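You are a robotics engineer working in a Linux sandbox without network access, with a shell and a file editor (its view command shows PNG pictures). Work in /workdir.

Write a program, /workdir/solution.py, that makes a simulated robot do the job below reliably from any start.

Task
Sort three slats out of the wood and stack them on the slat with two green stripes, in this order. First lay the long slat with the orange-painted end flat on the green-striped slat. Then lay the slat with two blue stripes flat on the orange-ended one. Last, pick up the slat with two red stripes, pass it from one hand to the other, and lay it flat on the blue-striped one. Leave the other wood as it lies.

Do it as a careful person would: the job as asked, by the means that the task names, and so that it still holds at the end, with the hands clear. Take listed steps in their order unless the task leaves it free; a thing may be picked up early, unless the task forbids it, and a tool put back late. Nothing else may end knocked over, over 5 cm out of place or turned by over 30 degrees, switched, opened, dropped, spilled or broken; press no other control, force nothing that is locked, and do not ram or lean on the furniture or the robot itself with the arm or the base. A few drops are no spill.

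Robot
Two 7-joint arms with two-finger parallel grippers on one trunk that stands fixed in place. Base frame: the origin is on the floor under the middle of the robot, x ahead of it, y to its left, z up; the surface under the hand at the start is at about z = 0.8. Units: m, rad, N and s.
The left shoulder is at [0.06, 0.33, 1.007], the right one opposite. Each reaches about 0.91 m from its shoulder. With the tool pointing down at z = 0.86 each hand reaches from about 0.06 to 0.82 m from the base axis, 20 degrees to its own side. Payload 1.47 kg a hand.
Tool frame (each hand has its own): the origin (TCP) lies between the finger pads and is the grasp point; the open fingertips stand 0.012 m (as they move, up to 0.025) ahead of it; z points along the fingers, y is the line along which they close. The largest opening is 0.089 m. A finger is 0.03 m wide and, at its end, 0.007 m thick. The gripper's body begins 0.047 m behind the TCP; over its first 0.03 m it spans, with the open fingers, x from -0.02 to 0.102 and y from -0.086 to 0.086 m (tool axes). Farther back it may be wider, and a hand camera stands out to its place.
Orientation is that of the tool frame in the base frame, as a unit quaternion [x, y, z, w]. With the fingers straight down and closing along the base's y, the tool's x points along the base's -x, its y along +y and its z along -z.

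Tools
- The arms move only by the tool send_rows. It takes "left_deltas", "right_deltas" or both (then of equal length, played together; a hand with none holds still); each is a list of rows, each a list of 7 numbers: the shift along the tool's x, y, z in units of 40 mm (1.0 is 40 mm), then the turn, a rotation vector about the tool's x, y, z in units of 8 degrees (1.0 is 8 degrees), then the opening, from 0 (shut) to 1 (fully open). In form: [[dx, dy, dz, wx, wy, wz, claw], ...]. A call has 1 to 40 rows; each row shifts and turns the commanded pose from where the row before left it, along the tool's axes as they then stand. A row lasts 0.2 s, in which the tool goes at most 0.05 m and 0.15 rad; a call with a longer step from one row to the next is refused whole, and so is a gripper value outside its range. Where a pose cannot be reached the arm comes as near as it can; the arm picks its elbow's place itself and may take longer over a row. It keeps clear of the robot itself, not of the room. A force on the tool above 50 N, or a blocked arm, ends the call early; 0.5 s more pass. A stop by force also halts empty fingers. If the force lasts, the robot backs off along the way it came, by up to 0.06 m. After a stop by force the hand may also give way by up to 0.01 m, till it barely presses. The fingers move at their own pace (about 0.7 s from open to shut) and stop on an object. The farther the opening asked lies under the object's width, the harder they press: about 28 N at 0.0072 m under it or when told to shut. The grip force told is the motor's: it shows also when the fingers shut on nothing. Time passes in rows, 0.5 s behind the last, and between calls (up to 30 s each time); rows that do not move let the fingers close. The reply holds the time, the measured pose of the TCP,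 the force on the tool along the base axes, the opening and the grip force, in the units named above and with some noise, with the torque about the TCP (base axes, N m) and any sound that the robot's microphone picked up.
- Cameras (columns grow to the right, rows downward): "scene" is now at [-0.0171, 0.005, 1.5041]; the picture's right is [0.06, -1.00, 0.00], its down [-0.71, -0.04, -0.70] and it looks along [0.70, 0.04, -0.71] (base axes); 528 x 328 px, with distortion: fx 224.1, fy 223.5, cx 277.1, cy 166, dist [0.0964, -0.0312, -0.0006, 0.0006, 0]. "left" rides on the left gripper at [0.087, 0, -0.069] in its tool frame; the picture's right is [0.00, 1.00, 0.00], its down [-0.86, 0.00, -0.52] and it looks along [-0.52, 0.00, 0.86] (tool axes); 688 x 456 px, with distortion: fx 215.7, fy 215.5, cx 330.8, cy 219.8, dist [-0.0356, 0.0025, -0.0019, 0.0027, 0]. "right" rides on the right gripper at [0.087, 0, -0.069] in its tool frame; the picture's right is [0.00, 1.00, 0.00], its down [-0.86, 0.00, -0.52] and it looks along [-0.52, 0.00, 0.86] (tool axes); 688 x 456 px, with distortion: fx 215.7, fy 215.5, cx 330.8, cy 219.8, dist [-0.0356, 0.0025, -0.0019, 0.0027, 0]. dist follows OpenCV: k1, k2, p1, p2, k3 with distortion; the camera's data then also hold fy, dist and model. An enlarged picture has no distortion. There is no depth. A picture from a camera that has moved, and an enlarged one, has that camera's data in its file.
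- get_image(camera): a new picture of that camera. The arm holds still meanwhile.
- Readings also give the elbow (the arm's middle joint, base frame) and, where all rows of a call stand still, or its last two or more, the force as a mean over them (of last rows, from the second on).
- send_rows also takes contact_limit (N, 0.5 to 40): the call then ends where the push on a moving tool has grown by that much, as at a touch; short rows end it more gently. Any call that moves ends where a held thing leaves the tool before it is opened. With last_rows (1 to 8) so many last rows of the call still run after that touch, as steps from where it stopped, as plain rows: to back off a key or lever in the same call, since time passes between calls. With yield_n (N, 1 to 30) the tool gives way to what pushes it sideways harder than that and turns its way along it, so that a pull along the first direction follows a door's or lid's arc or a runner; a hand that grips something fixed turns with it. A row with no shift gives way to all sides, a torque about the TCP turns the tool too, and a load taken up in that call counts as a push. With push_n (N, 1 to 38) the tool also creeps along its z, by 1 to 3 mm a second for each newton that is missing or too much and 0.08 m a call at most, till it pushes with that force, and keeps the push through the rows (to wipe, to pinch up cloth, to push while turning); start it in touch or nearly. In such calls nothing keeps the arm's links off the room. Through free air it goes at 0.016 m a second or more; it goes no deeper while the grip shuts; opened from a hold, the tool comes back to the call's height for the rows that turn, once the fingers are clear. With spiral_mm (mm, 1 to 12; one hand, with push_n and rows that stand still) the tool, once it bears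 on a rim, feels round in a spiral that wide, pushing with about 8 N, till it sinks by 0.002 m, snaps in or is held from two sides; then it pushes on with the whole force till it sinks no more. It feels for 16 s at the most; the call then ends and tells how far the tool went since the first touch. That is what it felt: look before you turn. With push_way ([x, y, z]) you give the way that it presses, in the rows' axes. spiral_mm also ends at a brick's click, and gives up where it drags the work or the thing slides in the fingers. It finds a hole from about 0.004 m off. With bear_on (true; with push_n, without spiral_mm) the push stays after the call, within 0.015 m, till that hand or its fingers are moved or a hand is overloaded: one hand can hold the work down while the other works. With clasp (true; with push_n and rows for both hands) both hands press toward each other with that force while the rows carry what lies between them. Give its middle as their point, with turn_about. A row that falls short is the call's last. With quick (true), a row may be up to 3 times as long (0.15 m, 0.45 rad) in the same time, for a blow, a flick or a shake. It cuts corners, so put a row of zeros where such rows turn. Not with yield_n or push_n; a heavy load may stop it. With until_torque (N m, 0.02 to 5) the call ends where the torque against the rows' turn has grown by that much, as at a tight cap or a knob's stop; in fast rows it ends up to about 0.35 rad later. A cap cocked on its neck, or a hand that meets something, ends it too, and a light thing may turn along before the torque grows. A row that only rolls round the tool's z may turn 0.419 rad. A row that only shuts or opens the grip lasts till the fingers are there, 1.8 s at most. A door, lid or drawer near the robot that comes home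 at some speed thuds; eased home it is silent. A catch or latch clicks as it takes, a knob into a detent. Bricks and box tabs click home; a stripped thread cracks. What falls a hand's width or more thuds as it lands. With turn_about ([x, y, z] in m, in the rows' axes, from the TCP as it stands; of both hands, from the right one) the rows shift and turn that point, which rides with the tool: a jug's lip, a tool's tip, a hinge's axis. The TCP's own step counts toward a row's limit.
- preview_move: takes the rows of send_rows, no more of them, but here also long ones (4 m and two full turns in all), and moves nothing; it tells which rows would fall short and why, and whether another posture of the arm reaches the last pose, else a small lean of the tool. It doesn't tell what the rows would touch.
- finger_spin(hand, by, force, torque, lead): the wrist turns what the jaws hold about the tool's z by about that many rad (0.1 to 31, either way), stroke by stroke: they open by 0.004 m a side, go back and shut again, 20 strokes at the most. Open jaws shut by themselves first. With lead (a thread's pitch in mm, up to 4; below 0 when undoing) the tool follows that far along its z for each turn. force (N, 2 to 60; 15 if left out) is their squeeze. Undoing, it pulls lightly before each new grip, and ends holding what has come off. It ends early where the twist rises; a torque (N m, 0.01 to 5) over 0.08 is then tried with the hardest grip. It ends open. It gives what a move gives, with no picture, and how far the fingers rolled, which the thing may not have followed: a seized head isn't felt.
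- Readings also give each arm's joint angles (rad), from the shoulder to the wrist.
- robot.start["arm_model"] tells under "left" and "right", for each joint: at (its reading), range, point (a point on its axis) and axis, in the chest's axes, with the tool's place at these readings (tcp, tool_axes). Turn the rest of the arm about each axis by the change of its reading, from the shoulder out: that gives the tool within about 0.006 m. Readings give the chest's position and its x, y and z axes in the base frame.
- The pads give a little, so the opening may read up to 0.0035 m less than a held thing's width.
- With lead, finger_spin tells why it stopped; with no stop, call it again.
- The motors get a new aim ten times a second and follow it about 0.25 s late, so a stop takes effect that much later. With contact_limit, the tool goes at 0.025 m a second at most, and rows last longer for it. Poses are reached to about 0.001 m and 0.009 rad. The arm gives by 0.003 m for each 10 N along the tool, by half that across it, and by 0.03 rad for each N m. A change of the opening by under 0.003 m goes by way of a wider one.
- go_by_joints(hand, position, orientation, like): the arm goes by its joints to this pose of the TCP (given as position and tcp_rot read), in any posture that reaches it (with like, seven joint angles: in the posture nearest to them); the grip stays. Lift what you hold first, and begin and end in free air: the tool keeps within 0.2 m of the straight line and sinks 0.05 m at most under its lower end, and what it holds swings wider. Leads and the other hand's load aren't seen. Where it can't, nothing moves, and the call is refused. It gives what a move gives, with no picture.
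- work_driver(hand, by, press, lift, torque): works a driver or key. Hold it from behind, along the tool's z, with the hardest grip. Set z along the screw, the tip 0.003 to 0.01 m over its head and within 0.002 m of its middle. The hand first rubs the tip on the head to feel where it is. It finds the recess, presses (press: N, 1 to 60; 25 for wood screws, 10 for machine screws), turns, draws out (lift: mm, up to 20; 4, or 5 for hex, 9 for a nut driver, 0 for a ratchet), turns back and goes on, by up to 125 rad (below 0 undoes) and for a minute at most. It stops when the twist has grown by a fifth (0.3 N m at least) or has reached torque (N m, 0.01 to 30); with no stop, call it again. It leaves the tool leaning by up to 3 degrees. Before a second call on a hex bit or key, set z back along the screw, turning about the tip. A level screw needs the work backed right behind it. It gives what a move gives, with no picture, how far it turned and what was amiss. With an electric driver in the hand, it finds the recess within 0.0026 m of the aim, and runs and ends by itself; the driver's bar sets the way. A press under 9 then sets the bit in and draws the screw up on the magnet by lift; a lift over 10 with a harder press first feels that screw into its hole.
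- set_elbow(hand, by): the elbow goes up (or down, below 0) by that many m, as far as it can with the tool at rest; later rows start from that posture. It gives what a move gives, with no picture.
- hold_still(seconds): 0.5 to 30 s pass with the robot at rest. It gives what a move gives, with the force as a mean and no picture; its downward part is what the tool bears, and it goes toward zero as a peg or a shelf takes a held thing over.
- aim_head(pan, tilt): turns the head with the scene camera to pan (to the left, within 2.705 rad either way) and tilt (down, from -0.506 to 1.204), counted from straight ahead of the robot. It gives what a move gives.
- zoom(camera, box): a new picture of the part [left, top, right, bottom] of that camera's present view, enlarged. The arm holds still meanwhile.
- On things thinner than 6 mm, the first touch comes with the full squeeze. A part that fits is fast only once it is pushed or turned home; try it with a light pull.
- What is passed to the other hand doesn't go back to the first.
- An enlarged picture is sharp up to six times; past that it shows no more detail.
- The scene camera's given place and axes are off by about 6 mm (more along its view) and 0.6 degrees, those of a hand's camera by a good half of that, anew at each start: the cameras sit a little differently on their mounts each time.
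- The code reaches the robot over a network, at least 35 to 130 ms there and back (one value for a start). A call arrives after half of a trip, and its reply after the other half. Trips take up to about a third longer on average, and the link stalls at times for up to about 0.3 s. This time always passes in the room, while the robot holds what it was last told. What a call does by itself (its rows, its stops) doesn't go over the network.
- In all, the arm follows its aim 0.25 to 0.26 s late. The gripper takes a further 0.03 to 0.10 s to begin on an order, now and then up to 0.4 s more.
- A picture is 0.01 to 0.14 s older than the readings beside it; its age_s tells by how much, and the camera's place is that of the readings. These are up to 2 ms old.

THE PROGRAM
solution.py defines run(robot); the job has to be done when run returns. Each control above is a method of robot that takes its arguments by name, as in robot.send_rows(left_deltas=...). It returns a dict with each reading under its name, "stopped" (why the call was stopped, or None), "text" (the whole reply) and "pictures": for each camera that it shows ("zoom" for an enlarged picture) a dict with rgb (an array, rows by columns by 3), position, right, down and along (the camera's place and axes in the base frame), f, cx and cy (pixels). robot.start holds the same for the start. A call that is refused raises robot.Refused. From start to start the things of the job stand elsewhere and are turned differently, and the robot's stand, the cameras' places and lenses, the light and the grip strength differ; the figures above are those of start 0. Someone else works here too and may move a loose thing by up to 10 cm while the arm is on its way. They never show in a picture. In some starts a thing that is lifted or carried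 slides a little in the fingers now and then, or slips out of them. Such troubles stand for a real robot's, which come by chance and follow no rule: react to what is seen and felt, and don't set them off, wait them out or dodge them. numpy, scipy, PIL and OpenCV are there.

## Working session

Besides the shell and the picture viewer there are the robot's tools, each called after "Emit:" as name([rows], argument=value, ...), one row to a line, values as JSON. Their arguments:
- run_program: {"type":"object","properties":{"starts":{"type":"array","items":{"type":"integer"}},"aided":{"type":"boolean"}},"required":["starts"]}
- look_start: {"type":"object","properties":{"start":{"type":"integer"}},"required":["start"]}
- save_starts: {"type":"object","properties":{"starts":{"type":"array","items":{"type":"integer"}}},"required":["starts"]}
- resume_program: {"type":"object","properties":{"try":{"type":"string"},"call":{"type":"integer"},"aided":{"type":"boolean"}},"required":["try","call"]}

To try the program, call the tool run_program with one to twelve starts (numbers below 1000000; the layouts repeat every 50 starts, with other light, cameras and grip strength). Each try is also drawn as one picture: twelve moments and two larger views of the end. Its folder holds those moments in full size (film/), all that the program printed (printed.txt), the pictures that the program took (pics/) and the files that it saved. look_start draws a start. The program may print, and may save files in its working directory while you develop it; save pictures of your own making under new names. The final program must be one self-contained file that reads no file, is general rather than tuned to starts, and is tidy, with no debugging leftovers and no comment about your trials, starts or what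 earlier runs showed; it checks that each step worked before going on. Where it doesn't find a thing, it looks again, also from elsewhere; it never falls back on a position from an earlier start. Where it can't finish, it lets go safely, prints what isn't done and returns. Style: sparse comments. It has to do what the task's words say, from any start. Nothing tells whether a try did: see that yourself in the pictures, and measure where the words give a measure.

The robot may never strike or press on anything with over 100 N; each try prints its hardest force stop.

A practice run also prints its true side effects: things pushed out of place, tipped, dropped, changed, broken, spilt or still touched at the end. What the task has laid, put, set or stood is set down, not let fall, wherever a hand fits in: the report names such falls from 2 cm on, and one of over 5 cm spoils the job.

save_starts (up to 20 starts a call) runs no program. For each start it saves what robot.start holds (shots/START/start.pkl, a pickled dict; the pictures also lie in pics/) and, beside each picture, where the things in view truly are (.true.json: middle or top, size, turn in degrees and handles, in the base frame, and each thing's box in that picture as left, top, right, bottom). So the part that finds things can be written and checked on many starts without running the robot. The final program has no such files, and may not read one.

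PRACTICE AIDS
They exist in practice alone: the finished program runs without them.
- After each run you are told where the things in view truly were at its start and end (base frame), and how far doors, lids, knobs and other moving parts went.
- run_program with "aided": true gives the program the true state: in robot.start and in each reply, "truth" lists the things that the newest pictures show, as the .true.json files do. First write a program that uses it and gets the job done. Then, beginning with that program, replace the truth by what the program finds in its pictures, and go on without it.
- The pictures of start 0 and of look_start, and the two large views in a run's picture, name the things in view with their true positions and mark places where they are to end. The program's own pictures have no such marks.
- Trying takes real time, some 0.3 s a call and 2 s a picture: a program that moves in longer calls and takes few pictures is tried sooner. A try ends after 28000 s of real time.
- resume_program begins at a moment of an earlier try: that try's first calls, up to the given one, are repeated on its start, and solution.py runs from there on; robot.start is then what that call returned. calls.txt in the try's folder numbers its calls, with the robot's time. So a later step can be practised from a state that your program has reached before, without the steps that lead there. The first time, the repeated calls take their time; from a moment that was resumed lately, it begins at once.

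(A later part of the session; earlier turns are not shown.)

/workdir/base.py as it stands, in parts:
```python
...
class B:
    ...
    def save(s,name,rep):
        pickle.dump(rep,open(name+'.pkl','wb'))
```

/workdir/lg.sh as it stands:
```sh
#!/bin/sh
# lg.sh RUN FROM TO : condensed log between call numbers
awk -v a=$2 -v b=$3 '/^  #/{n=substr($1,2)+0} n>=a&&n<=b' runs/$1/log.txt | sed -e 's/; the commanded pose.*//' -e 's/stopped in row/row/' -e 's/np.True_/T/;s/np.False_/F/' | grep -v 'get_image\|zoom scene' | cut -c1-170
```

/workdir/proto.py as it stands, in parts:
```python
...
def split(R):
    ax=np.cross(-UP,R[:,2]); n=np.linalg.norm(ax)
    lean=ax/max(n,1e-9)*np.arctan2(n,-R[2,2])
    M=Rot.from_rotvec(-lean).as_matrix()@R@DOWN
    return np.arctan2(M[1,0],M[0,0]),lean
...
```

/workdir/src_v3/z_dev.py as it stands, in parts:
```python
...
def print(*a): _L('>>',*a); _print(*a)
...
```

```bash
cd /workdir && ./lg.sh 013_start11 112 128 | cut -c1-200; grep -c . runs/013_start10/log.txt;  ./lg.sh 013_start10 60 135 | grep -v "^best" | cut -c1-130
```

```text
  #112 right 229.2 10 [0.4692, -0.2452, 0.8619] F [-0.5, -1.2, -2.1] op 0.073 q [0.4, -0.0, -0.2, 2.4, 0.1, 0.8, 1.5]  
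      T red-st [0.467, -0.235, 0.848] -78.0 0 [0.84, 0.856]
best blue-s n3 [ 0.2981 -0.1519  0.845 ] yaw -78.8 pitch 0.0 roll 0.0 sides 1.00 ends 2 mark 1.00 sc 2.04
check_base [ 0.2981 -0.1518  0.845 ] yaw -79.1 pitch 0.0 roll 0.0
  #114 left 234.1 20 [0.4433, -0.111, 0.93] F [0.9, -0.4, 0.2] op 0.0889 q [0.0, 0.4, 0.9, 1.8, -0.3, 0.9, 2.8]  
  #115 set_elbow 235.2 [0.4431, -0.111, 0.9302] q [0.2, 0.4, 0.8, 1.8, -0.2, 0.9, 2.7] swivel 0.29 
best red-st n104 [ 0.4692 -0.2421  0.8556] yaw -78.7 pitch -0.8 roll -0.1 sides 0.91 ends 0 mark 0.00 sc 0.83
gauge (True, 'flip 3 outset 0.0013 lean -0.035 depth 0.0113', 'dz 0.1 tilt 0.8/0')
  #117 left 238.3 9 [0.4503, -0.1386, 0.8976] F [-0.3, 0.0, 0.2] op 0.0889 q [0.3, 0.5, 0.7, 1.7, -0.3, 0.9, 2.8]  
  #118 left 240.9 10 [0.4467, -0.1382, 0.8529] F [0.6, 0.1, 0.7] op 0.0889 q [0.3, 0.6, 0.6, 1.8, -0.3, 0.7, 2.8]  
  #119 left 242.8 1 [0.4468, -0.1377, 0.853] F [2.2, 0.8, 0.1] op 0.0727 q [0.3, 0.6, 0.6, 1.8, -0.3, 0.7, 2.8]  
      T red-st [0.467, -0.234, 0.848] -78.0 0 [0.84, 0.856]
best red-st n156 [ 0.4662 -0.2364  0.8575] yaw -78.8 pitch 1.8 roll 0.1 sides 0.55 ends 1 mark 0.00 sc 0.89
best red-st n156 [ 0.4658 -0.2359  0.8566] yaw -78.2 pitch 0.3 roll 0.1 sides 1.00 ends 1 mark 0.00 sc 1.09
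gauge (True, 'flip 0 outset 0.1041 lean -0.185 depth 0.0204', 'dz 1.2 tilt 0.4/0')
  #121 right 246.5 1 [0.4691, -0.2453, 0.8621] F [0.6, -0.1, 0.6] op 0.089 q [0.4, -0.0, -0.2, 2.4, 0.1, 0.8, 1.5]  
      T red-st [0.466, -0.235, 0.84] -79.0 4 [0.818, 0.862]
>> The red-striped slat has passed from the right hand to the left.
  #122 right 248.3 6 [0.4827, -0.3067, 0.939] F [0.2, -0.5, -0.5] op 0.089 q [0.3, -0.1, -0.3, 2.2, 0.0, 1.0, 1.4]  
      T red-st [0.466, -0.235, 0.835] -79.0 8 [0.8, 0.87]
  #123 right 251.3 12 [0.2987, -0.5982, 1.0778] F [0.6, 0.2, 0.8] op 0.089 q [0.0, -0.5, -0.6, 2.1, -0.3, 1.5, 1.1]  
  #124 set_elbow 252.7 [0.2991, -0.5978, 1.0773] q [-0.6, -0.4, -0.2, 2.1, -0.1, 1.4, 0.9] swivel 0.12 
best red-st n156 [ 0.4656 -0.2341  0.8439] yaw -78.9 pitch -8.0 roll 0.1 sides 0.27 ends 1 mark 0.00 sc 0.98
best red-st n156 [ 0.4644 -0.2339  0.8446] yaw -78.8 pitch -8.2 roll 0.1 sides 1.00 ends 1 mark 0.00 sc 1.27
gauge (True, 'flip 0 outset 0.1041 lean -0.331 depth 0.0232', 'dz 0.6 tilt 8.2/8')
  #126 left 257.4 9 [0.2783, -0.0445, 0.8796] F [-0.2, 0.1, -0.8] op 0.0727 q [0.0, -0.3, 1.0, 2.6, 0.7, 0.5, 2.2]  
      T blue-s [0.252, -0.153, 0.828] -86.0 30 [0.796, 0.861]
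      T red-st [0.298, -0.143, 0.865] -79.0 8 [0.83, 0.899]
      T blue-s [0.251, -0.153, 0.828] -86.0 30 [0.795, 0.861]
best red-st n169 [ 0.2998 -0.1528  0.9117] yaw -78.8 pitch 12.3 roll -0.2 sides 0.29 ends 1 mark 0.00 sc 0.52
best red-st n169 [ 0.2961 -0.1442  0.8748] yaw -77.4 pitch -8.6 roll 0.0 sides 0.50 ends 2 mark 0.00 sc 0.88
gauge (True, 'flip 0 outset 0.1041 lean -0.331 depth 0.0232', 'dz 13.6 tilt 0.2/8')
  #128 left 260.4 3 [0.2761, -0.0439, 0.8644] F [-0.7, 0.3, -1.9] op 0.0727 q [0.0, -0.2, 1.1, 2.6, 0.7, 0.4, 2.2]  [('heard', 'thud')]
      T blue-s [0.257, -0.172, 0.011] -108.0 6 [0.0, 0.021]
      T red-st [0.295, -0.143, 0.854] -79.0 5 [0.83, 0.878]
329
  #60 right 133.2 1 [0.6237, -0.3402, 0.8223] F [-0.3, -0.7, 0.3] op 0.0886 q [-0.1, 0.5, 0.1, 1.8, -0.0, 0.8, 1.2]  
  #61 right 134.8 1 [0.6236, -0.3403, 0.8222] F [-0.2, 0.0, 0.1] op 0.0567 q [-0.1, 0.5, 0.1, 1.8, -0.0, 0.8, 1.2]  
align_camera (array([ 0.    ,  0.0005, -0.0029]), array([-0.    , -0.    ,  0.0005]))
grasp ('held', 'flip 3 outset 0.0001 lean 0.002 depth 0.0142')
  #63 right 137.0 4 [0.6232, -0.3402, 0.8623] F [-0.2, 0.0, -1.9] op 0.0567 q [-0.1, 0.4, 0.1, 1.8, -0.0, 0.9, 1.2]  
      T blue-s [0.624, -0.341, 0.848] -66.0 0 [0.84, 0.855]
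gauge (True, 'flip 3 outset 0.0001 lean -0.002 depth 0.0144', 'dz -0.2 tilt 0.2/0')
  #65 right 140.0 8 [0.469, -0.2177, 0.8622] F [0.2, -0.2, -1.4] op 0.0567 q [0.1, 0.0, 0.2, 2.4, 0.0, 0.8, 1.7]  
      T blue-s [0.469, -0.219, 0.847] -80.0 1 [0.839, 0.856]
check_base [ 0.331  -0.1191  0.83  ] yaw 99.7 pitch 0.0 roll 0.0
      T blue-s [0.469, -0.218, 0.847] -80.0 1 [0.839, 0.856]
gauge (True, 'flip 3 outset 0.0001 lean -0.001 depth 0.0141', 'dz 0.4 tilt 0.5/1')
  #68 right 143.2 7 [0.3309, -0.119, 0.8768] F [0.3, 1.3, -2.3] op 0.0567 q [0.3, -0.3, 0.4, 2.6, 0.2, 0.8, 1.9]  
      T blue-s [0.331, -0.12, 0.862] -80.0 0 [0.854, 0.87]
gauge (True, 'flip 3 outset 0.0001 lean -0.002 depth 0.0145', 'dz 0.4 tilt 0.1/0')
  #70 right 144.9 3 [0.3311, -0.119, 0.8638] F [0.1, -0.7, -2.0] op 0.0567 q [0.3, -0.3, 0.4, 2.6, 0.2, 0.8, 1.9]  
      T blue-s [0.331, -0.12, 0.849] -80.0 1 [0.84, 0.858]
  #71 right 147.3 14 [0.3319, -0.1188, 0.8522] F [0.1, -0.1, 0.4] op 0.0567 q [0.3, -0.3, 0.4, 2.6, 0.1, 0.7, 2.0] row 9 (right ha
      T blue-s [0.332, -0.12, 0.837] -80.0 0 [0.83, 0.845]
  #72 right 148.4 1 [0.3319, -0.1188, 0.8523] F [-0.1, 0.0, 0.7] op 0.0889 q [0.3, -0.3, 0.4, 2.6, 0.1, 0.7, 2.0]  
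  #73 right 149.8 4 [0.3308, -0.1193, 0.922] F [-0.1, 0.2, -0.4] op 0.0889 q [0.3, -0.4, 0.3, 2.5, 0.2, 1.0, 1.9]  
set_down [ 0.3319 -0.1187  0.8453] yaw -80.3 pitch 0.1 roll 0.2
  #74 right 153.4 15 [0.3137, -0.1223, 1.0271] F [0.5, 0.0, 0.8] op 0.0889 q [0.6, -0.5, 0.1, 2.3, 0.0, 1.3, 0.5]  
>> The blue-striped slat lies on the orange-ended slat.
align_scene [-0.0092  0.0079  0.0155]
verify [ 0.332  -0.1191  0.845 ] yaw -80.3 pitch 0.0 roll 0.0
  #77 right 160.6 12 [0.7025, -0.2991, 1.0029] F [0.4, -0.6, -0.7] op 0.0889 q [0.2, 0.7, -0.3, 1.0, 0.2, 1.5, -0.4]  
choose_grip flip 3 outset 0.0000 lean 0.000 depth 0.0135
  #79 right 169.2 14 [0.7261, -0.3025, 0.8948] F [-0.3, 0.1, 0.1] op 0.0889 q [0.3, 0.8, -0.4, 1.1, 0.4, 1.3, 1.0]  
  #80 set_elbow 170.2 [0.7262, -0.3026, 0.895] q [0.2, 0.8, -0.3, 1.1, 0.3, 1.3, 1.1] swivel 0.24 
confirm True
  #82 right 173.3 9 [0.7264, -0.3002, 0.8519] F [0.2, -0.7, -0.5] op 0.0 q [0.2, 0.9, -0.3, 1.1, 0.3, 1.2, 1.1]  
  #83 right 175.7 11 [0.726, -0.299, 0.8401] F [-1.8, 0.3, 0.9] op 0.0 q [0.2, 0.9, -0.3, 1.2, 0.3, 1.2, 1.1] row 9 (right hand): 
  #84 right 176.7 2 [0.7268, -0.3, 0.8497] F [0.2, 0.4, 0.2] op 0.0 q [0.2, 0.9, -0.3, 1.1, 0.3, 1.2, 1.1]  
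  #85 right 178.0 1 [0.727, -0.2998, 0.8501] F [-0.2, 0.8, 0.6] op 0.089 q [0.2, 0.9, -0.3, 1.1, 0.3, 1.2, 1.1]  
confirm True
  #87 right 180.2 2 [0.7278, -0.2995, 0.848] F [-0.2, -0.7, 1.4] op 0.089 q [0.2, 0.8, -0.3, 1.2, 0.3, 1.2, 1.1] row 2 (right hand
  #88 right 181.2 2 [0.7255, -0.3009, 0.8681] F [-0.6, 0.4, 0.2] op 0.089 q [0.2, 0.8, -0.3, 1.1, 0.3, 1.3, 1.1]  
grasp ('blocked', None)
  #89 right 185.0 16 [0.7093, -0.3044, 1.0089] F [0.1, 0.0, 1.0] op 0.089 q [0.1, 0.7, -0.1, 0.9, 0.0, 1.5, -0.4]  
choose_grip flip 3 outset 0.0000 lean 0.000 depth 0.0135
plan_slide [-0.04   0.005  0.   ]
  #91 right 191.9 4 [0.7182, -0.2902, 0.8903] F [-0.1, 0.7, 0.3] op 0.089 q [0.1, 0.6, -0.0, 1.6, 0.1, 0.8, -0.5]  
  #93 right 195.1 9 [0.7194, -0.2924, 0.8468] F [-0.5, 0.7, 0.1] op 0.089 q [0.0, 0.6, -0.0, 1.6, 0.2, 0.7, -0.5]  
  #94 right 197.9 17 [0.7189, -0.292, 0.8305] F [-0.3, 0.3, 0.1] op 0.089 q [0.0, 0.6, -0.0, 1.6, 0.2, 0.7, -0.5] row 11 (right ha
  #95 right 199.3 4 [0.7195, -0.2919, 0.8305] F [-1.7, 0.2, 7.8] op 0.0891 q [0.0, 0.6, -0.0, 1.6, 0.2, 0.6, -0.5]  
  #96 right 201.0 6 [0.6766, -0.288, 0.8305] F [2.9, -1.1, 7.0] op 0.0891 q [0.0, 0.5, 0.0, 1.8, 0.2, 0.5, -0.5]  
      T red-st [0.68, -0.287, 0.807] -67.0 0 [0.8, 0.815]
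  #97 right 202.2 3 [0.6727, -0.2867, 0.8727] F [-0.3, 0.5, -0.3] op 0.0892 q [0.1, 0.4, -0.0, 1.8, 0.2, 0.7, -0.5]  
  #98 right 204.0 6 [0.6677, -0.2923, 1.0066] F [-0.3, -0.2, -0.3] op 0.0892 q [0.1, 0.5, -0.0, 1.3, 0.0, 1.4, -0.4]  
choose_grip flip 3 outset 0.0000 lean 0.000 depth 0.0135
plan_slide [ 0. -0.  0.]
  #100 right 212.1 14 [0.6777, -0.2883, 0.8918] F [0.0, 0.6, 0.0] op 0.0892 q [0.3, 0.6, -0.3, 1.5, 0.2, 1.1, 1.1]  
confirm True
  #102 right 214.9 9 [0.6819, -0.2863, 0.8517] F [-0.6, -0.9, -0.3] op 0.0 q [0.3, 0.6, -0.2, 1.5, 0.2, 1.0, 1.1]  
  #103 right 217.4 12 [0.6815, -0.2873, 0.8393] F [0.2, 0.3, 0.0] op 0.0 q [0.3, 0.7, -0.2, 1.5, 0.2, 1.0, 1.1] row 10 (right hand
  #104 right 218.4 2 [0.6806, -0.2874, 0.8492] F [0.0, -0.4, -0.1] op 0.0 q [0.3, 0.6, -0.2, 1.5, 0.2, 1.0, 1.1]  
  #105 right 219.8 1 [0.681, -0.2876, 0.8489] F [0.6, 0.0, 0.3] op 0.0889 q [0.2, 0.6, -0.2, 1.5, 0.2, 1.0, 1.1]  
confirm True
  #107 right 221.5 2 [0.6802, -0.2881, 0.8414] F [0.6, 1.1, -0.1] op 0.0889 q [0.3, 0.6, -0.2, 1.5, 0.2, 1.0, 1.1]  
  #108 right 223.2 6 [0.6803, -0.2875, 0.8194] F [0.5, 0.4, -0.1] op 0.0889 q [0.2, 0.7, -0.2, 1.5, 0.2, 1.0, 1.1]  
  #109 right 224.9 1 [0.6812, -0.2876, 0.8195] F [-1.3, -0.1, 1.7] op 0.0732 q [0.2, 0.7, -0.2, 1.5, 0.2, 1.0, 1.1]  
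      T red-st [0.681, -0.287, 0.807] -67.0 0 [0.8, 0.815]
      T red-st [0.681, -0.287, 0.808] -67.0 0 [0.8, 0.815]
align_camera (array([ 0.    , -0.    , -0.0026]), array([-0.    , -0.    ,  0.0007]))
grasp ('held', 'flip 3 outset 0.0001 lean -0.002 depth 0.0132')
  #111 right 227.8 4 [0.6805, -0.2884, 0.8594] F [-0.4, 0.8, -0.1] op 0.0001 q [0.3, 0.6, -0.2, 1.5, 0.2, 1.0, 1.1] row 4 (right h
      T red-st [0.681, -0.287, 0.807] -67.0 0 [0.8, 0.815]
  #112 hold_still 
>> Trying again: the red-striped slat slipped out of the right hand.
  #113 right 233.3 17 [0.2993, -0.5995, 1.0764] F [-0.4, 0.1, 0.4] op 0.0892 q [-0.1, -0.5, -0.6, 2.1, -0.3, 1.5, 1.1]  
  #114 set_elbow 234.3 [0.2993, -0.5996, 1.0763] q [-0.3, -0.5, -0.5, 2.1, -0.2, 1.4, 1.0] swivel 0.26 
  #116 right 241.1 17 [0.6608, -0.2954, 1.01] F [0.0, -0.9, 0.0] op 0.0892 q [0.2, 0.5, -0.1, 1.3, 0.1, 1.4, -0.4]  
choose_grip flip 3 outset 0.0000 lean 0.000 depth 0.0135
plan_slide [ 0. -0.  0.]
  #118 right 249.1 14 [0.6817, -0.2866, 0.8938] F [0.7, 0.6, 0.2] op 0.0892 q [0.3, 0.6, -0.4, 1.4, 0.2, 1.1, 1.1]  
confirm True
  #120 right 252.1 9 [0.683, -0.2874, 0.8497] F [-0.8, -0.4, -0.3] op 0.0 q [0.3, 0.7, -0.4, 1.5, 0.3, 1.0, 1.1]  
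  #121 right 254.2 11 [0.6819, -0.2873, 0.8394] F [-1.2, -0.1, 0.2] op 0.0 q [0.3, 0.7, -0.4, 1.5, 0.3, 1.0, 1.1] row 8 (right han
  #122 right 255.2 2 [0.6818, -0.2857, 0.8489] F [0.6, 0.6, 0.2] op 0.0 q [0.3, 0.7, -0.4, 1.5, 0.3, 1.0, 1.1]  
  #123 right 256.5 1 [0.6818, -0.2857, 0.8489] F [0.2, -0.3, -0.5] op 0.089 q [0.3, 0.7, -0.4, 1.5, 0.3, 1.0, 1.1]  
confirm True
  #125 right 257.9 2 [0.6828, -0.2874, 0.8416] F [0.3, 0.5, -0.4] op 0.089 q [0.3, 0.7, -0.4, 1.5, 0.3, 1.0, 1.1]  
  #126 right 259.7 6 [0.682, -0.2877, 0.8198] F [0.4, 0.0, -0.5] op 0.089 q [0.3, 0.7, -0.3, 1.5, 0.3, 1.0, 1.1]  
  #127 right 261.4 1 [0.6814, -0.288, 0.8199] F [-1.6, -0.5, 1.7] op 0.0727 q [0.3, 0.7, -0.3, 1.5, 0.3, 1.0, 1.1]  
align_camera (array([ 0.    ,  0.0002, -0.0028]), array([-0.    , -0.    , -0.0019]))
grasp ('held', 'flip 3 outset 0.0005 lean -0.004 depth 0.0129')
  #129 right 263.3 4 [0.681, -0.2884, 0.8594] F [0.0, 0.7, -2.3] op 0.0727 q [0.3, 0.6, -0.4, 1.5, 0.3, 1.1, 1.1]  
      T red-st [0.681, -0.288, 0.847] -67.0 0 [0.839, 0.855]
      T red-st [0.681, -0.287, 0.847] -67.0 0 [0.839, 0.854]
gauge (True, 'flip 3 outset 0.0005 lean -0.003 depth 0.0131', 'dz 0.3 tilt 0.0/0')
  #131 right 266.4 9 [0.4694, -0.2164, 0.859] F [0.4, 0.4, -2.2] op 0.0727 q [0.7, 0.0, -0.4, 2.4, 0.0, 0.8, 1.7]  
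      T red-st [0.469, -0.215, 0.847] -80.0 0 [0.839, 0.854]
      T red-st [0.469, -0.216, 0.847] -80.0 0 [0.839, 0.854]
check_base [ 0.332  -0.1191  0.845 ] yaw -80.3 pitch 0.0 roll 0.0
  #133 left 271.1 20 [0.4442, -0.0769, 0.929] F [0.0, -0.4, 0.2] op 0.0887 q [-1.2, -1.0, 1.6, 1.8, 1.2, 1.4, 1.8]  
      T red-st [0.47, -0.216, 0.847] -80.0 0 [0.839, 0.854]
  #134 set_elbow 272.9 [0.4452, -0.0765, 0.9292] q [-1.8, -0.3, 2.6, 1.9, 0.3, 0.9, 2.3] swivel 0.17 
gauge (True, 'flip 3 outset 0.0005 lean 0.005 depth 0.0127', 'dz -0.4 tilt 0.5/0')
```

View /workdir/runs/013_start10/film.png

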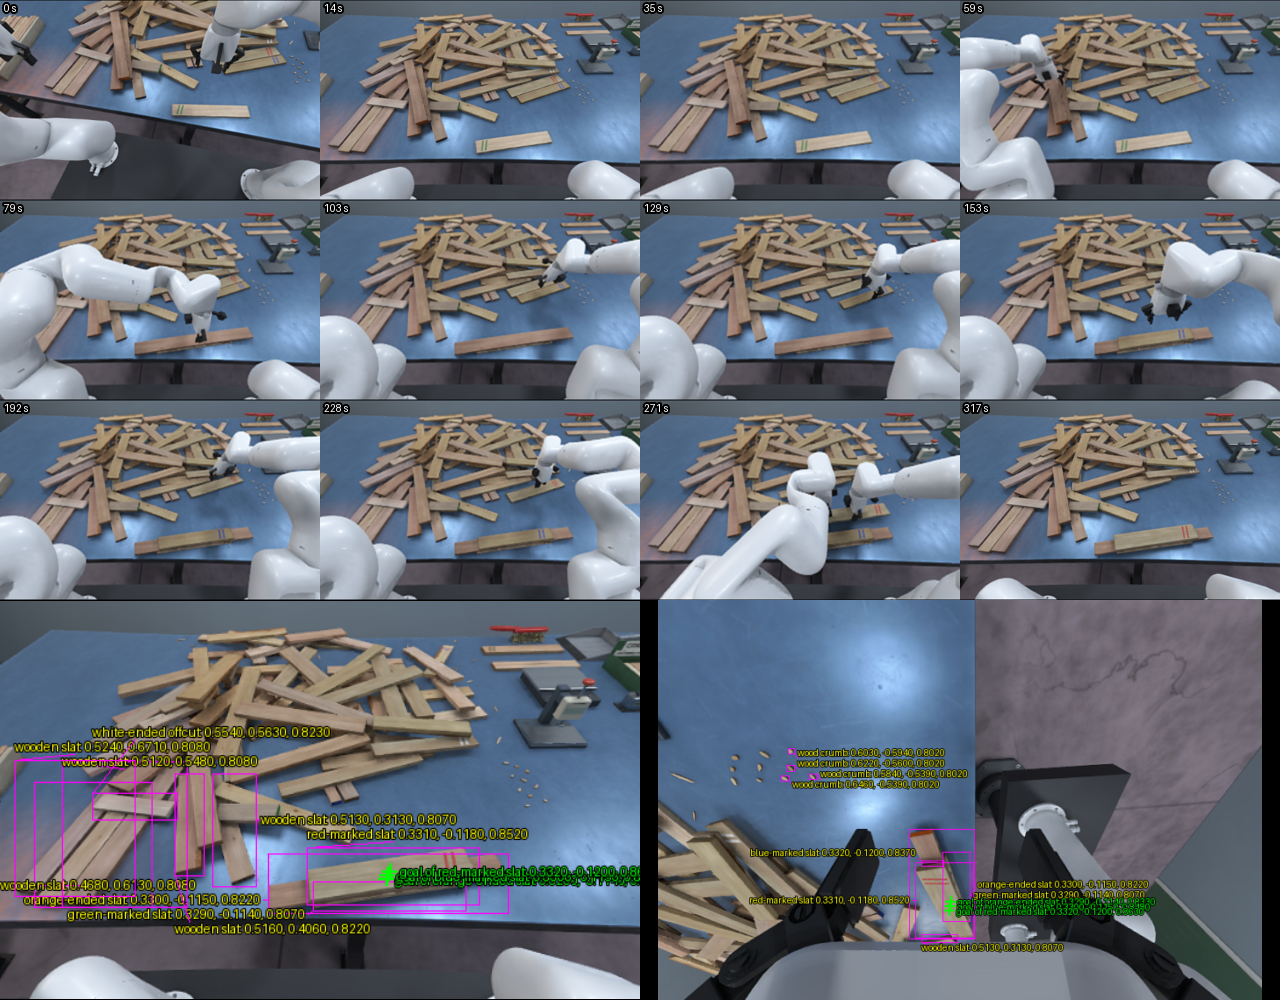

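```bash
cd /workdir; ls runs/013_start10/pics | grep -v json | tr '\n' ' '; ./lg.sh 013_start10 8 42 | grep -v "^best" | cut -c1-120; ./lg.sh 013_start10 136 156 | grep -v "^best" | cut -c1-120
```

```text
000_left.png 000_right.png 000_scene.png 007_scene.png 008_zoom.png 009_zoom.png 013_right.png 014_zoom.png 018_left.png 021_left.png 027_left.png 032_left.png 034_left.png 037_zoom.png 038_left.png 040_left.png 048_left.png 049_zoom.png 054_right.png 057_right.png 066_right.png 069_right.png 075_right.png 080_right.png 083_right.png 085_zoom.png 086_right.png 088_right.png 096_right.png 097_zoom.png 099_right.png 103_right.png 108_right.png 113_right.png 116_right.png 124_right.png 126_right.png 132_right.png 136_right.png 142_zoom.png 145_right.png 147_right.png 153_right.png 157_right.png 159_right.png 161_zoom.png 165_right.png 169_left.png 175_left.png 177_left.png 184_left.png   #8 right 26.7 15 [0.3132, -0.1237, 0.9893] F [0.4, 0.5, 0.0] op 0.0889 q [0.1, -0.6, 0.5, 2.4, 0.3, 1.3, 0.2]  
align_scene [-0.0048  0.0083  0.0076]
verify [ 0.3291 -0.1125  0.815 ] yaw 99.6 pitch 0.0 roll 0.0
  #11 right 35.2 15 [0.2986, -0.6009, 1.0739] F [0.6, 0.1, 0.1] op 0.0889 q [-0.7, -0.4, -0.1, 2.1, -0.0, 1.4, 0.8]  
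  #12 left 38.2 11 [0.6471, 0.4304, 1.0952] F [-0.5, 0.3, 0.2] op 0.0888 q [-0.2, 0.4, -0.0, 1.2, -0.0, 1.4, 1.8]  
choose_grip flip 0 outset 0.0000 lean 0.000 depth 0.0135
  #14 left 47.1 13 [0.6537, 0.4437, 0.9501] F [-0.1, -0.1, -0.4] op 0.0888 q [-0.3, 0.5, 0.2, 1.4, -0.1, 1.2, 0.3]  
confirm True
  #16 left 50.5 11 [0.6535, 0.4439, 0.8981] F [0.1, 0.3, -0.9] op 0.0001 q [-0.3, 0.5, 0.2, 1.5, -0.1, 1.1, 0.3]  
  #17 left 53.1 11 [0.6532, 0.4438, 0.8849] F [0.4, 0.0, 0.7] op 0.0001 q [-0.4, 0.5, 0.2, 1.6, -0.1, 1.1, 0.3] row 10 (
  #18 left 54.0 2 [0.653, 0.4438, 0.8947] F [0.4, 0.8, -0.6] op 0.0001 q [-0.3, 0.5, 0.2, 1.6, -0.1, 1.1, 0.3]  
  #19 left 55.4 1 [0.6535, 0.4433, 0.8947] F [0.1, 0.2, -0.2] op 0.0886 q [-0.3, 0.5, 0.2, 1.5, -0.1, 1.1, 0.3]  
confirm True
  #21 left 57.1 2 [0.6536, 0.443, 0.887] F [0.1, 0.5, 0.2] op 0.0886 q [-0.3, 0.5, 0.2, 1.6, -0.1, 1.1, 0.3]  
  #22 left 58.6 5 [0.6544, 0.4439, 0.8689] F [0.4, -0.5, -0.3] op 0.0886 q [-0.3, 0.6, 0.2, 1.6, -0.1, 1.0, 0.3]  
  #23 left 60.3 1 [0.6541, 0.444, 0.869] F [-0.4, -0.1, 0.3] op 0.0551 q [-0.3, 0.6, 0.2, 1.6, -0.1, 1.0, 0.3]  
      T orange [0.656, 0.445, 0.853] 25.0 1 [0.845, 0.862]
align_camera (array([0.    , 0.0018, 0.0041]), array([0.    , 0.    , 0.0041]))
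grasp ('held', 'flip 0 outset 0.0005 lean -0.004 depth 0.0134')
  #25 left 62.3 4 [0.654, 0.4435, 0.9094] F [-0.3, -0.1, -2.8] op 0.0551 q [-0.3, 0.5, 0.2, 1.5, -0.1, 1.1, 0.3]  
      T orange [0.656, 0.444, 0.893] 25.0 1 [0.885, 0.902]
      T orange [0.656, 0.445, 0.893] 25.0 1 [0.885, 0.902]
gauge (True, 'flip 0 outset 0.0005 lean -0.005 depth 0.0130', 'dz 0.1 tilt 0.1/1')
  #27 left 68.4 25 [0.4287, 0.0249, 0.9086] F [0.7, -0.8, -2.1] op 0.0551 q [0.1, 0.1, 0.6, 2.1, -0.1, 0.9, -0.6]  
      T orange [0.429, 0.023, 0.893] -80.0 1 [0.884, 0.901]
check_base [ 0.3291 -0.1125  0.815 ] yaw 99.6 pitch 0.0 roll 0.0
gauge (True, 'flip 0 outset 0.0005 lean -0.002 depth 0.0138', 'dz 0.1 tilt 0.3/1')
  #30 left 71.8 7 [0.329, -0.1127, 0.8635] F [0.0, -0.2, -2.3] op 0.0551 q [0.4, 0.4, 0.7, 2.0, -0.3, 0.9, -0.2]  
      T orange [0.329, -0.115, 0.84] -81.0 0 [0.833, 0.848]
      T orange [0.329, -0.115, 0.841] -81.0 0 [0.833, 0.848]
gauge (True, 'flip 0 outset 0.0005 lean 0.002 depth 0.0071', 'dz 0.4 tilt 0.1/0')
  #32 left 73.7 2 [0.3294, -0.1127, 0.8568] F [0.0, -0.1, -2.1] op 0.0551 q [0.4, 0.4, 0.7, 2.0, -0.3, 0.9, -0.2]  
      T orange [0.33, -0.115, 0.834] -81.0 0 [0.826, 0.842]
  #33 left 76.0 14 [0.3299, -0.1131, 0.8457] F [0.0, 0.7, -1.9] op 0.0551 q [0.4, 0.4, 0.7, 2.0, -0.3, 0.9, -0.1] row 9 
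      T orange [0.33, -0.115, 0.823] -80.0 0 [0.815, 0.83]
  #34 left 77.4 1 [0.33, -0.113, 0.8457] F [-0.5, 0.1, 0.6] op 0.0887 q [0.4, 0.4, 0.7, 2.0, -0.3, 0.9, -0.1]  
      T orange [0.33, -0.115, 0.822] -80.0 0 [0.815, 0.83]
  #35 left 79.0 5 [0.3297, -0.1125, 0.9152] F [0.7, 0.3, 0.1] op 0.0887 q [0.3, 0.3, 0.8, 1.9, -0.2, 1.0, -0.2]  
set_down [ 0.3299 -0.1126  0.8311] yaw 99.7 pitch 0.1 roll -0.2
  #36 left 82.6 15 [0.3316, -0.1121, 1.0798] F [0.0, 0.3, 0.3] op 0.0887 q [0.2, 0.2, 0.9, 1.5, -0.2, 1.5, -1.8]  
>> The orange-ended slat lies on the green-striped slat.
align_scene [-0.0046  0.0018  0.0087]
verify [ 0.331  -0.1191  0.83  ] yaw 99.7 pitch 0.0 roll 0.0
  #39 left 94.3 36 [0.2984, 0.6005, 1.0779] F [0.6, -0.5, 0.1] op 0.0887 q [-1.3, -0.4, 0.4, 2.1, 0.2, 1.4, 0.6]  
  #40 right 98.5 17 [0.6445, -0.3422, 0.9888] F [-0.5, 0.8, 1.1] op 0.0889 q [-0.2, 0.4, 0.3, 1.5, -0.1, 1.3, -0.3]  
choose_grip flip 3 outset 0.0000 lean 0.000 depth 0.0135
plan_slide [-0.039 -0.009  0.   ]
  #42 right 103.0 5 [0.6619, -0.333, 0.8877] F [0.0, 0.3, 0.7] op 0.0889 q [-0.3, 0.4, 0.3, 1.9, 0.0, 0.7, -0.4]  
  #136 left 275.8 9 [0.4503, -0.1048, 0.894] F [0.1, -0.4, -0.3] op 0.0887 q [-1.9, -0.4, 2.6, 1.9, 0.4, 0.8, 2.3]  
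  #137 left 278.1 9 [0.4506, -0.1042, 0.851] F [-0.1, 1.1, 0.3] op 0.0887 q [-1.9, -0.5, 2.6, 1.9, 0.5, 0.7, 2.2]  
  #138 left 279.6 1 [0.451, -0.1041, 0.8512] F [-0.3, 0.6, 0.9] op 0.0728 q [-1.9, -0.5, 2.6, 1.9, 0.5, 0.7, 2.2]  
      T red-st [0.47, -0.216, 0.846] -80.0 0 [0.839, 0.854]
gauge (True, 'flip 0 outset 0.1103 lean -0.194 depth 0.0212', 'dz 1.0 tilt 0.3/0')
  #140 right 281.8 1 [0.4702, -0.2165, 0.859] F [-0.4, -0.4, -1.0] op 0.0888 q [0.7, 0.0, -0.4, 2.4, 0.0, 0.8, 1.7]  
      T red-st [0.47, -0.216, 0.843] -80.0 1 [0.831, 0.855]
>> The red-striped slat has passed from the right hand to the left.
  #141 right 283.5 6 [0.4812, -0.2775, 0.9392] F [-0.1, -0.4, 0.3] op 0.0888 q [0.6, -0.1, -0.4, 2.3, -0.1, 1.0, 1.6]  
      T red-st [0.47, -0.216, 0.84] -80.0 3 [0.823, 0.858]
  #142 right 286.5 12 [0.2987, -0.6004, 1.0767] F [-0.6, 0.7, -0.2] op 0.0888 q [0.2, -0.6, -0.8, 2.1, -0.4, 1.5, 1.2]  
      T red-st [0.469, -0.216, 0.834] -81.0 7 [0.804, 0.864]
  #143 set_elbow 287.8 [0.2992, -0.6003, 1.0765] q [-0.3, -0.5, -0.5, 2.1, -0.2, 1.4, 1.0] swivel 0.26 
      T red-st [0.47, -0.216, 0.834] -80.0 7 [0.804, 0.863]
gauge (True, 'flip 0 outset 0.1103 lean -0.300 depth 0.0217', 'dz 0.1 tilt 6.8/7')
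  #145 left 291.0 8 [0.3127, -0.0051, 0.8792] F [-0.4, -0.4, -3.0] op 0.0727 q [-1.8, 0.2, 2.6, 2.6, 0.1, 0.4, 2.5]  
      T red-st [0.332, -0.118, 0.871] -80.0 3 [0.854, 0.888]
gauge (True, 'flip 0 outset 0.1103 lean -0.354 depth 0.0221', 'dz 0.6 tilt 2.8/3')
  #147 left 293.4 3 [0.312, -0.0044, 0.8665] F [0.1, -0.1, 0.0] op 0.0727 q [-1.7, 0.2, 2.6, 2.7, 0.2, 0.3, 2.4]  
      T red-st [0.332, -0.118, 0.86] -80.0 3 [0.844, 0.876]
  #148 left 295.8 14 [0.3114, -0.0043, 0.8548] F [-0.8, 1.7, -2.0] op 0.0727 q [-1.7, 0.2, 2.5, 2.7, 0.3, 0.3, 2.3] row 
      T red-st [0.331, -0.118, 0.853] -80.0 0 [0.845, 0.86]
  #149 left 296.7 1 [0.3117, -0.0039, 0.8544] F [-0.2, -0.4, 0.6] op 0.0888 q [-1.7, 0.2, 2.5, 2.7, 0.3, 0.3, 2.4]  
      T red-st [0.331, -0.118, 0.852] -80.0 0 [0.845, 0.86]
  #150 left 298.3 5 [0.3115, -0.0042, 0.9248] F [0.0, -0.4, 0.1] op 0.0888 q [-1.8, 0.3, 2.6, 2.6, 0.0, 0.5, 2.6]  
set_down [ 0.3311 -0.119   0.8614] yaw -80.3 pitch 0.5 roll 0.0
  #151 left 301.9 15 [0.3154, -0.1228, 1.0518] F [0.0, 0.2, -1.1] op 0.0888 q [-1.5, -0.2, 2.5, 1.6, 0.1, 1.4, 1.1]  
>> The red-striped slat lies on the blue-striped slat.
verify [ 0.331  -0.1185  0.86  ] yaw -80.3 pitch 0.0 roll 0.0
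  #153 left 310.6 20 [0.2998, 0.6005, 1.0795] F [0.9, -0.4, 0.0] op 0.0888 q [-2.4, 1.1, 2.3, 2.0, -0.8, 1.9, 1.6]  
  #154 set_elbow 312.0 [0.2996, 0.5996, 1.0792] q [-3.0, 0.6, 2.4, 2.1, -0.4, 1.5, 1.2] swivel 0.53 
  #155 go_by_joints 
```

```bash
cd /workdir && ls runs/013_start10/film; cat > cmp.py <<'EOF'
import sys,glob
from PIL import Image
d=sys.argv[1]; idx=[int(i) for i in sys.argv[2].split(',')]; box=[int(v) for v in sys.argv[3].split(',')]
fs=sorted(glob.glob('runs/%s/film/*.png'%d)); ims=[Image.open(fs[i]).convert('RGB') for i in idx]
print([fs[i].split('/')[-1] for i in idx], ims[0].size)
ims=[i.crop(box).resize(((box[2]-box[0])*3,(box[3]-box[1])*3),Image.LANCZOS) for i in ims]
W=sum(i.width for i in ims); o=Image.new('RGB',(W,ims[0].height)); x=0
for i in ims: o.paste(i,(x,0)); x+=i.width
o.save('m.png')
EOF
python3 cmp.py 013_start10 2,5 110,60,330,260
```

```text
00_0s.png
01_14s.png
02_35s.png
03_59s.png
04_79s.png
05_103s.png
06_129s.png
07_153s.png
08_192s.png
09_228s.png
10_271s.png
11_317s.png
['02_35s.png', '05_103s.png'] (640, 400)
```

View /workdir/m.png

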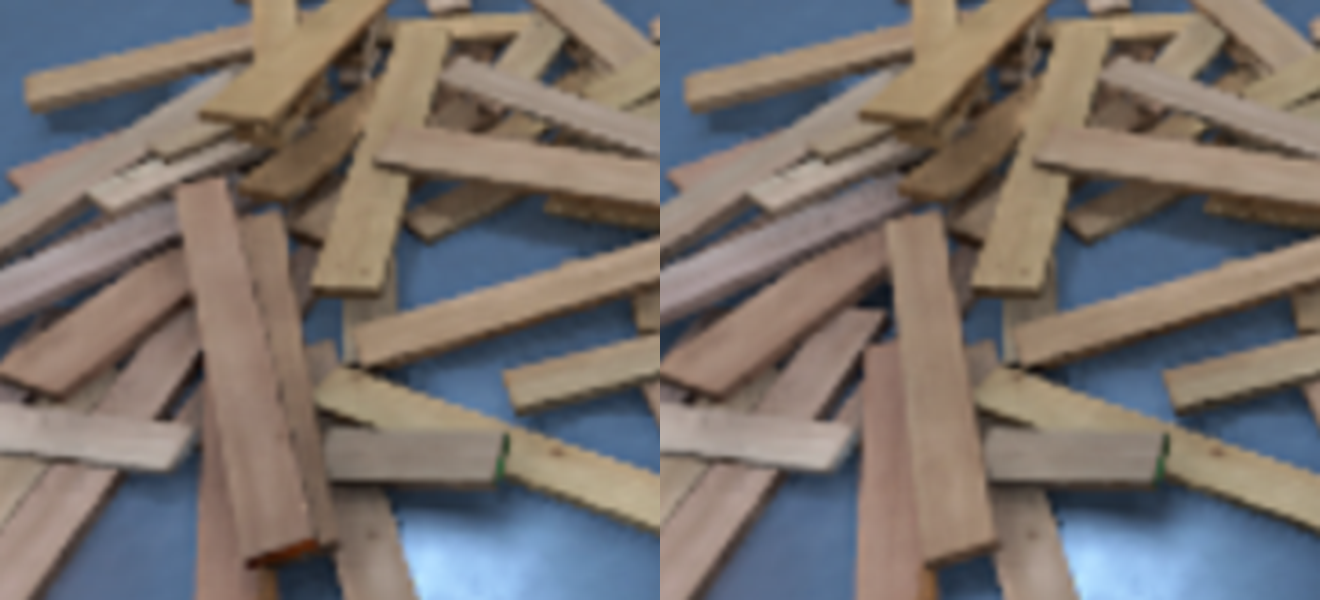

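```bash
cd /workdir && cat > cmp.py <<'EOF'
import sys,glob
from PIL import Image
d=sys.argv[1]; idx=[int(i) for i in sys.argv[2].split(',')]; box=[int(v) for v in sys.argv[3].split(',')]
fs=sorted(glob.glob('runs/%s/film/*.png'%d)); ims=[Image.open(fs[i]).convert('RGB') for i in idx]
k=2
ims=[i.crop(box).resize(((box[2]-box[0])*k,(box[3]-box[1])*k),Image.LANCZOS) for i in ims]
w,h=ims[0].size; o=Image.new('RGB',(2*w,h*((len(ims)+1)//2)))
for n,i in enumerate(ims): o.paste(i,(n%2*w,n//2*h))
o.save('m.png')
EOF
python3 cmp.py 013_start10 2,7,9,11 240,90,560,270
```

```text
(no output)
```

View /workdir/m.png

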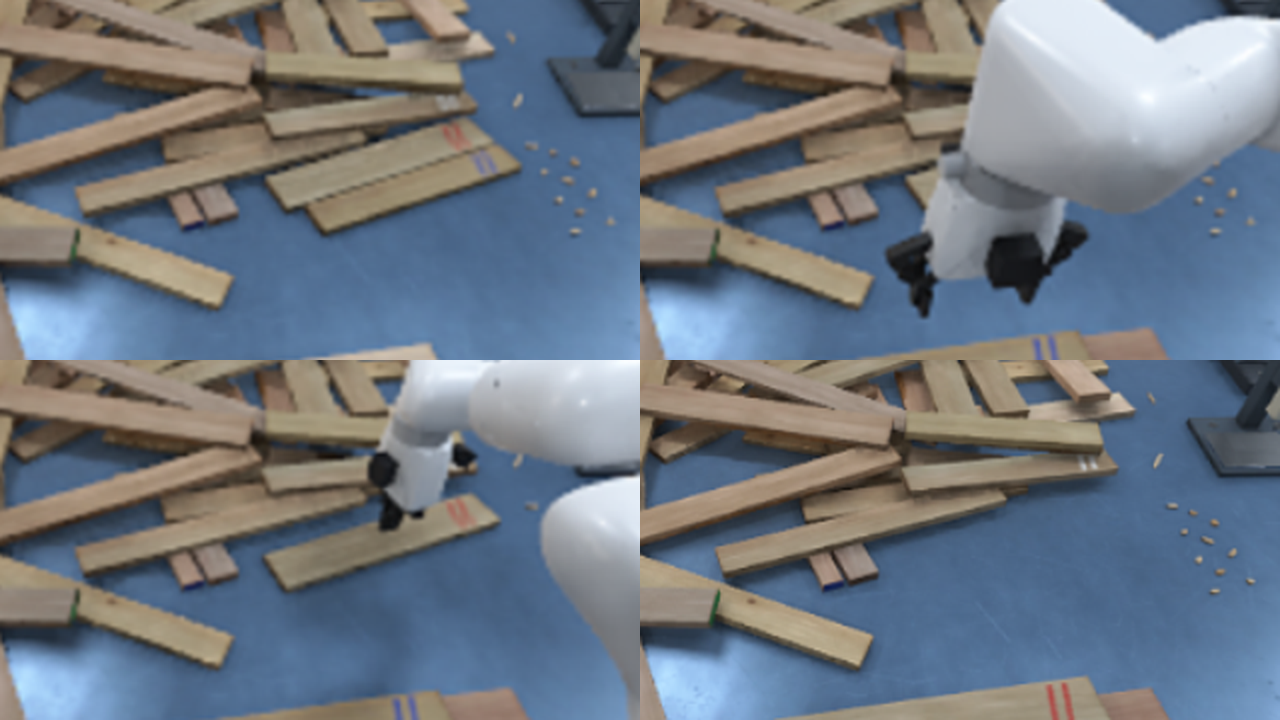

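```bash
cd /workdir && ./lg.sh 013_start10 77 81 | cut -c1-140; echo; ./lg.sh 013_start11 96 111 | cut -c1-140
```

```text
  #77 right 160.6 12 [0.7025, -0.2991, 1.0029] F [0.4, -0.6, -0.7] op 0.0889 q [0.2, 0.7, -0.3, 1.0, 0.2, 1.5, -0.4]  
best red-st n99 [ 0.7252 -0.298   0.8155] yaw -68.2 pitch -3.6 roll 0.1 sides 0.85 ends 2 mark 1.00 sc 1.86
best red-st n405 [ 0.7258 -0.2992  0.8157] yaw -68.4 pitch -4.2 roll 0.1 sides 0.77 ends 2 mark 1.00 sc 1.83
best red-st n513 [ 0.7258 -0.2992  0.8157] yaw -68.4 pitch -4.2 roll 0.1 sides 0.77 ends 2 mark 1.00 sc 1.83
choose_grip flip 3 outset 0.0000 lean 0.000 depth 0.0135
  #79 right 169.2 14 [0.7261, -0.3025, 0.8948] F [-0.3, 0.1, 0.1] op 0.0889 q [0.3, 0.8, -0.4, 1.1, 0.4, 1.3, 1.0]  
  #80 set_elbow 170.2 [0.7262, -0.3026, 0.895] q [0.2, 0.8, -0.3, 1.1, 0.3, 1.3, 1.1] swivel 0.24 
best red-st n15 [ 0.7256 -0.2966  0.8179] yaw -67.6 pitch -3.6 roll 0.2 sides 0.62 ends 1 mark 0.15 sc 1.04
confirm True

best blue-s n77 [ 0.2952 -0.1523  0.8445] yaw -79.1 pitch -0.8 roll -0.7 sides 1.00 ends 2 mark 1.00 sc 1.89
best blue-s n405 [ 0.2952 -0.1525  0.8443] yaw -79.2 pitch -0.9 roll -1.1 sides 1.00 ends 2 mark 1.00 sc 1.89
best blue-s n513 [ 0.2952 -0.1525  0.8443] yaw -79.2 pitch -0.9 roll -1.1 sides 1.00 ends 2 mark 1.00 sc 1.89
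>> The blue-striped slat lies on the orange-ended slat.
best blue-s n9 [ 0.3025 -0.1571  0.8373] yaw -78.8 pitch 0.0 roll -0.0 sides 1.00 ends 2 mark 1.00 sc 2.02
align_scene [-0.0028  0.0021  0.0082]
verify [ 0.2981 -0.1518  0.845 ] yaw -79.1 pitch 0.0 roll 0.0
  #98 right 201.1 13 [0.7074, -0.3486, 1.0046] F [0.2, 0.9, 0.5] op 0.0888 q [-0.0, 0.7, -0.0, 1.0, 0.0, 1.5, -0.4]  
best red-st n99 [ 0.7234 -0.3507  0.816 ] yaw -68.7 pitch -4.2 roll -0.1 sides 0.85 ends 2 mark 1.00 sc 1.88
best red-st n405 [ 0.7236 -0.3513  0.816 ] yaw -68.8 pitch -4.4 roll -0.2 sides 0.77 ends 2 mark 1.00 sc 1.86
best red-st n513 [ 0.7243 -0.3525  0.8162] yaw -69.0 pitch -5.0 roll -0.2 sides 0.69 ends 2 mark 1.00 sc 1.79
choose_grip flip 3 outset 0.0000 lean 0.000 depth 0.0135
  #100 right 210.3 14 [0.7256, -0.3539, 0.8928] F [-0.6, 0.0, 0.4] op 0.0888 q [0.1, 0.8, -0.2, 1.1, 0.2, 1.3, 1.0]  
best red-st n15 [ 0.7268 -0.3492  0.8198] yaw -67.5 pitch -4.2 roll -0.3 sides 0.62 ends 0 mark 0.11 sc 0.85
confirm True
  #102 right 213.6 8 [0.7293, -0.3521, 0.8564] F [-0.2, 0.6, 0.1] op 0.0001 q [0.1, 0.9, -0.2, 1.1, 0.2, 1.2, 1.0]  
  #103 right 216.3 12 [0.7273, -0.3513, 0.8403] F [0.3, -0.4, -0.4] op 0.0001 q [0.1, 0.9, -0.2, 1.1, 0.3, 1.2, 1.0] row 11 (right hand): to
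  #104 right 217.3 2 [0.7278, -0.351, 0.8496] F [-0.7, 0.2, -0.1] op 0.0001 q [0.1, 0.9, -0.2, 1.1, 0.2, 1.2, 1.0]  
  #105 right 218.7 1 [0.7279, -0.351, 0.8492] F [0.4, -0.4, -0.1] op 0.0887 q [0.1, 0.9, -0.2, 1.1, 0.2, 1.2, 1.0]  
best red-st n15 [ 0.7267 -0.3504  0.8164] yaw -68.1 pitch -4.2 roll -0.1 sides 0.65 ends 0 mark 0.00 sc 0.81
confirm True
  #107 right 220.6 2 [0.728, -0.3513, 0.8427] F [0.6, 0.2, -0.1] op 0.0887 q [0.1, 0.9, -0.2, 1.1, 0.3, 1.2, 1.0]  
  #108 right 222.4 6 [0.7271, -0.3505, 0.8211] F [-0.2, -0.3, -0.7] op 0.0887 q [0.1, 0.9, -0.2, 1.2, 0.3, 1.1, 1.0]  
  #109 right 224.1 1 [0.7268, -0.3512, 0.8213] F [-0.4, 1.2, 3.0] op 0.073 q [0.1, 0.9, -0.2, 1.2, 0.3, 1.1, 1.0]  
      T red-st [0.723, -0.341, 0.807] -68.0 0 [0.8, 0.815]
align_camera (array([ 0.    ,  0.0037, -0.0036]), array([-0.    , -0.    , -0.0018]))
grasp ('held', 'flip 3 outset 0.0013 lean 0.002 depth 0.0123')
  #110 right 225.7 5 [0.7269, -0.3506, 0.8745] F [0.0, -0.1, -2.6] op 0.073 q [0.1, 0.8, -0.2, 1.1, 0.2, 1.3, 1.0]  
      T red-st [0.723, -0.34, 0.861] -68.0 1 [0.849, 0.873]
best red-st n104 [ 0.7263 -0.3489  0.8693] yaw -68.4 pitch -1.1 roll 0.3 sides 0.64 ends 0 mark 0.00 sc 0.74
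gauge (True, 'flip 3 outset 0.0013 lean -0.050 depth 0.0124', 'dz 0.8 tilt 1.2/1')
```

```bash
cd /workdir && cat off.py; cat t_tilt2.py
```

```text
"""Offline helpers: rebuild a hand View from a saved picture."""
import json,glob,re,numpy as np
from PIL import Image
from prog import *
def load(path):
    path=path.replace('.png','').replace('.json','')
    p=json.load(open(path+'.json')); p['rgb']=np.array(Image.open(path+'.png').convert('RGB')); return p
def ps(P): return '%s yaw %.1f pitch %.1f roll %.1f'%(np.round(P.p,4),np.degrees(P.yaw),np.degrees(np.arcsin(P.R[2,0])),np.degrees(np.arcsin(P.R[2,1])))
def fs(f): return 'None' if f is None else '%s sides %.2f ends %d mark %.2f sc %.2f'%(ps(f.pose),f.sides,f.ends,f.mark,f.score)
a=np.radians(31.2); MOUNT=np.array([[0,1,0],[-np.cos(a),0,-np.sin(a)],[-np.sin(a),0,np.cos(a)]]).T
def tool_of(p):
    R=Rotation.from_matrix(np.column_stack([p['right'],p['down'],p['along']])@MOUNT.T).as_matrix()
    return Pose(np.array(p['position'])-R@[0.087,0,-0.069],R)
class Stub:
    def __init__(s,p,opening):
        t=tool_of(p); s.p=p
        s.readings={'x_position':t.p,'x_tcp_rot':Rotation.from_matrix(t.R).as_quat(),'x_opening':opening}
    def call(s,*a,**k): return {'pictures':{'x':s.p}}
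def arm_of(p,opening=0.089):
    a=Arm.__new__(Arm); a.rig=Stub(p,opening); a.side='x'; a.camera_fix=SAME; a.grip=None; return a
SL={'green-':GREEN,'orange':ORANGE,'blue-s':BLUE,'red-st':RED}
def looks(run):
    """(call number, picture path, following log lines, truth so far) for each hand picture."""
    pics=[f for f in sorted(glob.glob(run+'/pics/*.png')) if ('left' in f[-9:] or 'right' in f[-10:]) and not f.split('/')[-1].startswith('000')]
    L=open(run+'/log.txt').read().split('\n'); T={}; out=[]; cur=None
    for l in L:
        m=re.match(r'      T (\S+) (\[.*?\]) (\S+) (\S+) (\[.*\])',l)
        if m: T[m[1]]=(np.array(eval(m[2])),float(m[3]),float(m[4]),eval(m[5])); 
        m=re.match(r'  #(\d+) (.*)',l)
        if m:
            if cur: cur[3]=dict(T)
            cur=None
            if m[2] in('get_image left','get_image right'): cur=[int(m[1]),pics[len(out)],[],None]; out.append(cur)
        elif cur and not l.startswith('      T'): cur[2].append(l)
    return out
def parse(l):
    m=re.match(r'_?best (\S+) n(\d+) \[(.*?)\] yaw (\S+) pitch (\S+) roll (\S+)',l)
    return m and (SL[m[1]],level([float(x) for x in m[3].split()],np.radians(float(m[4]))),m[1])
from off import *
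import sys,time
from multiprocessing import Pool
def one(job):
    run,n,pic,lines,T=job
    slat,g,key=parse(lines[0]); tr=T.get(key)
    rng=np.random.default_rng(n)
    g=level(tr[0]+[*rng.uniform(-.012,.012,2),rng.uniform(-.01,.02)],np.radians(tr[1])+rng.uniform(-.03,.03))
    if np.cos(g.yaw-parse(lines[0])[1].yaw)<0: g=g.local(turn=UP*np.pi)
    v=arm_of(load(pic)).look(); t=time.time()
    h=Job.identify(v,slat,g)
    if h is None: return '%s #%d %s tilt %.0f NONE'%(run[5:],n,key,tr[2])
    e=(h.pose.local(z=-THICK/2).p-tr[0])*1000
    return '%s #%d %s tilt %.0f/%.0f err %s sides %.2f ends %d sc %.2f %.0fs %s'%(run[5:],n,key,np.degrees(h.pose.tilt),tr[2],e.round(),h.sides,h.ends,h.score,time.time()-t,'BAD' if abs(np.degrees(h.pose.tilt)-tr[2])>6 or np.abs(e).max()>13 else '')
jobs=[];seen=set()
for a in sys.argv[1:]:
  for r in sorted(glob.glob('runs/'+a+'*')):
    for x in looks(r):
        if x[2] and parse(x[2][0]) and json.load(open(x[1][:-3]+'json'))['position'][2]>1.0 and not any(l.startswith(('gauge','confirm')) for l in x[2]):
            tr=x[3].get(parse(x[2][0])[2]); k=(r,tuple(tr[0].round(2)),tr[2]//3)
            if tr[2]>3 and tr[0][2]>.5 and k not in seen: jobs.append((r,*x)); seen.add(k)
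print(len(jobs))
cv2.setNumThreads(1)
with Pool(2) as p:
    for s in p.map(one,jobs): print(s)
```

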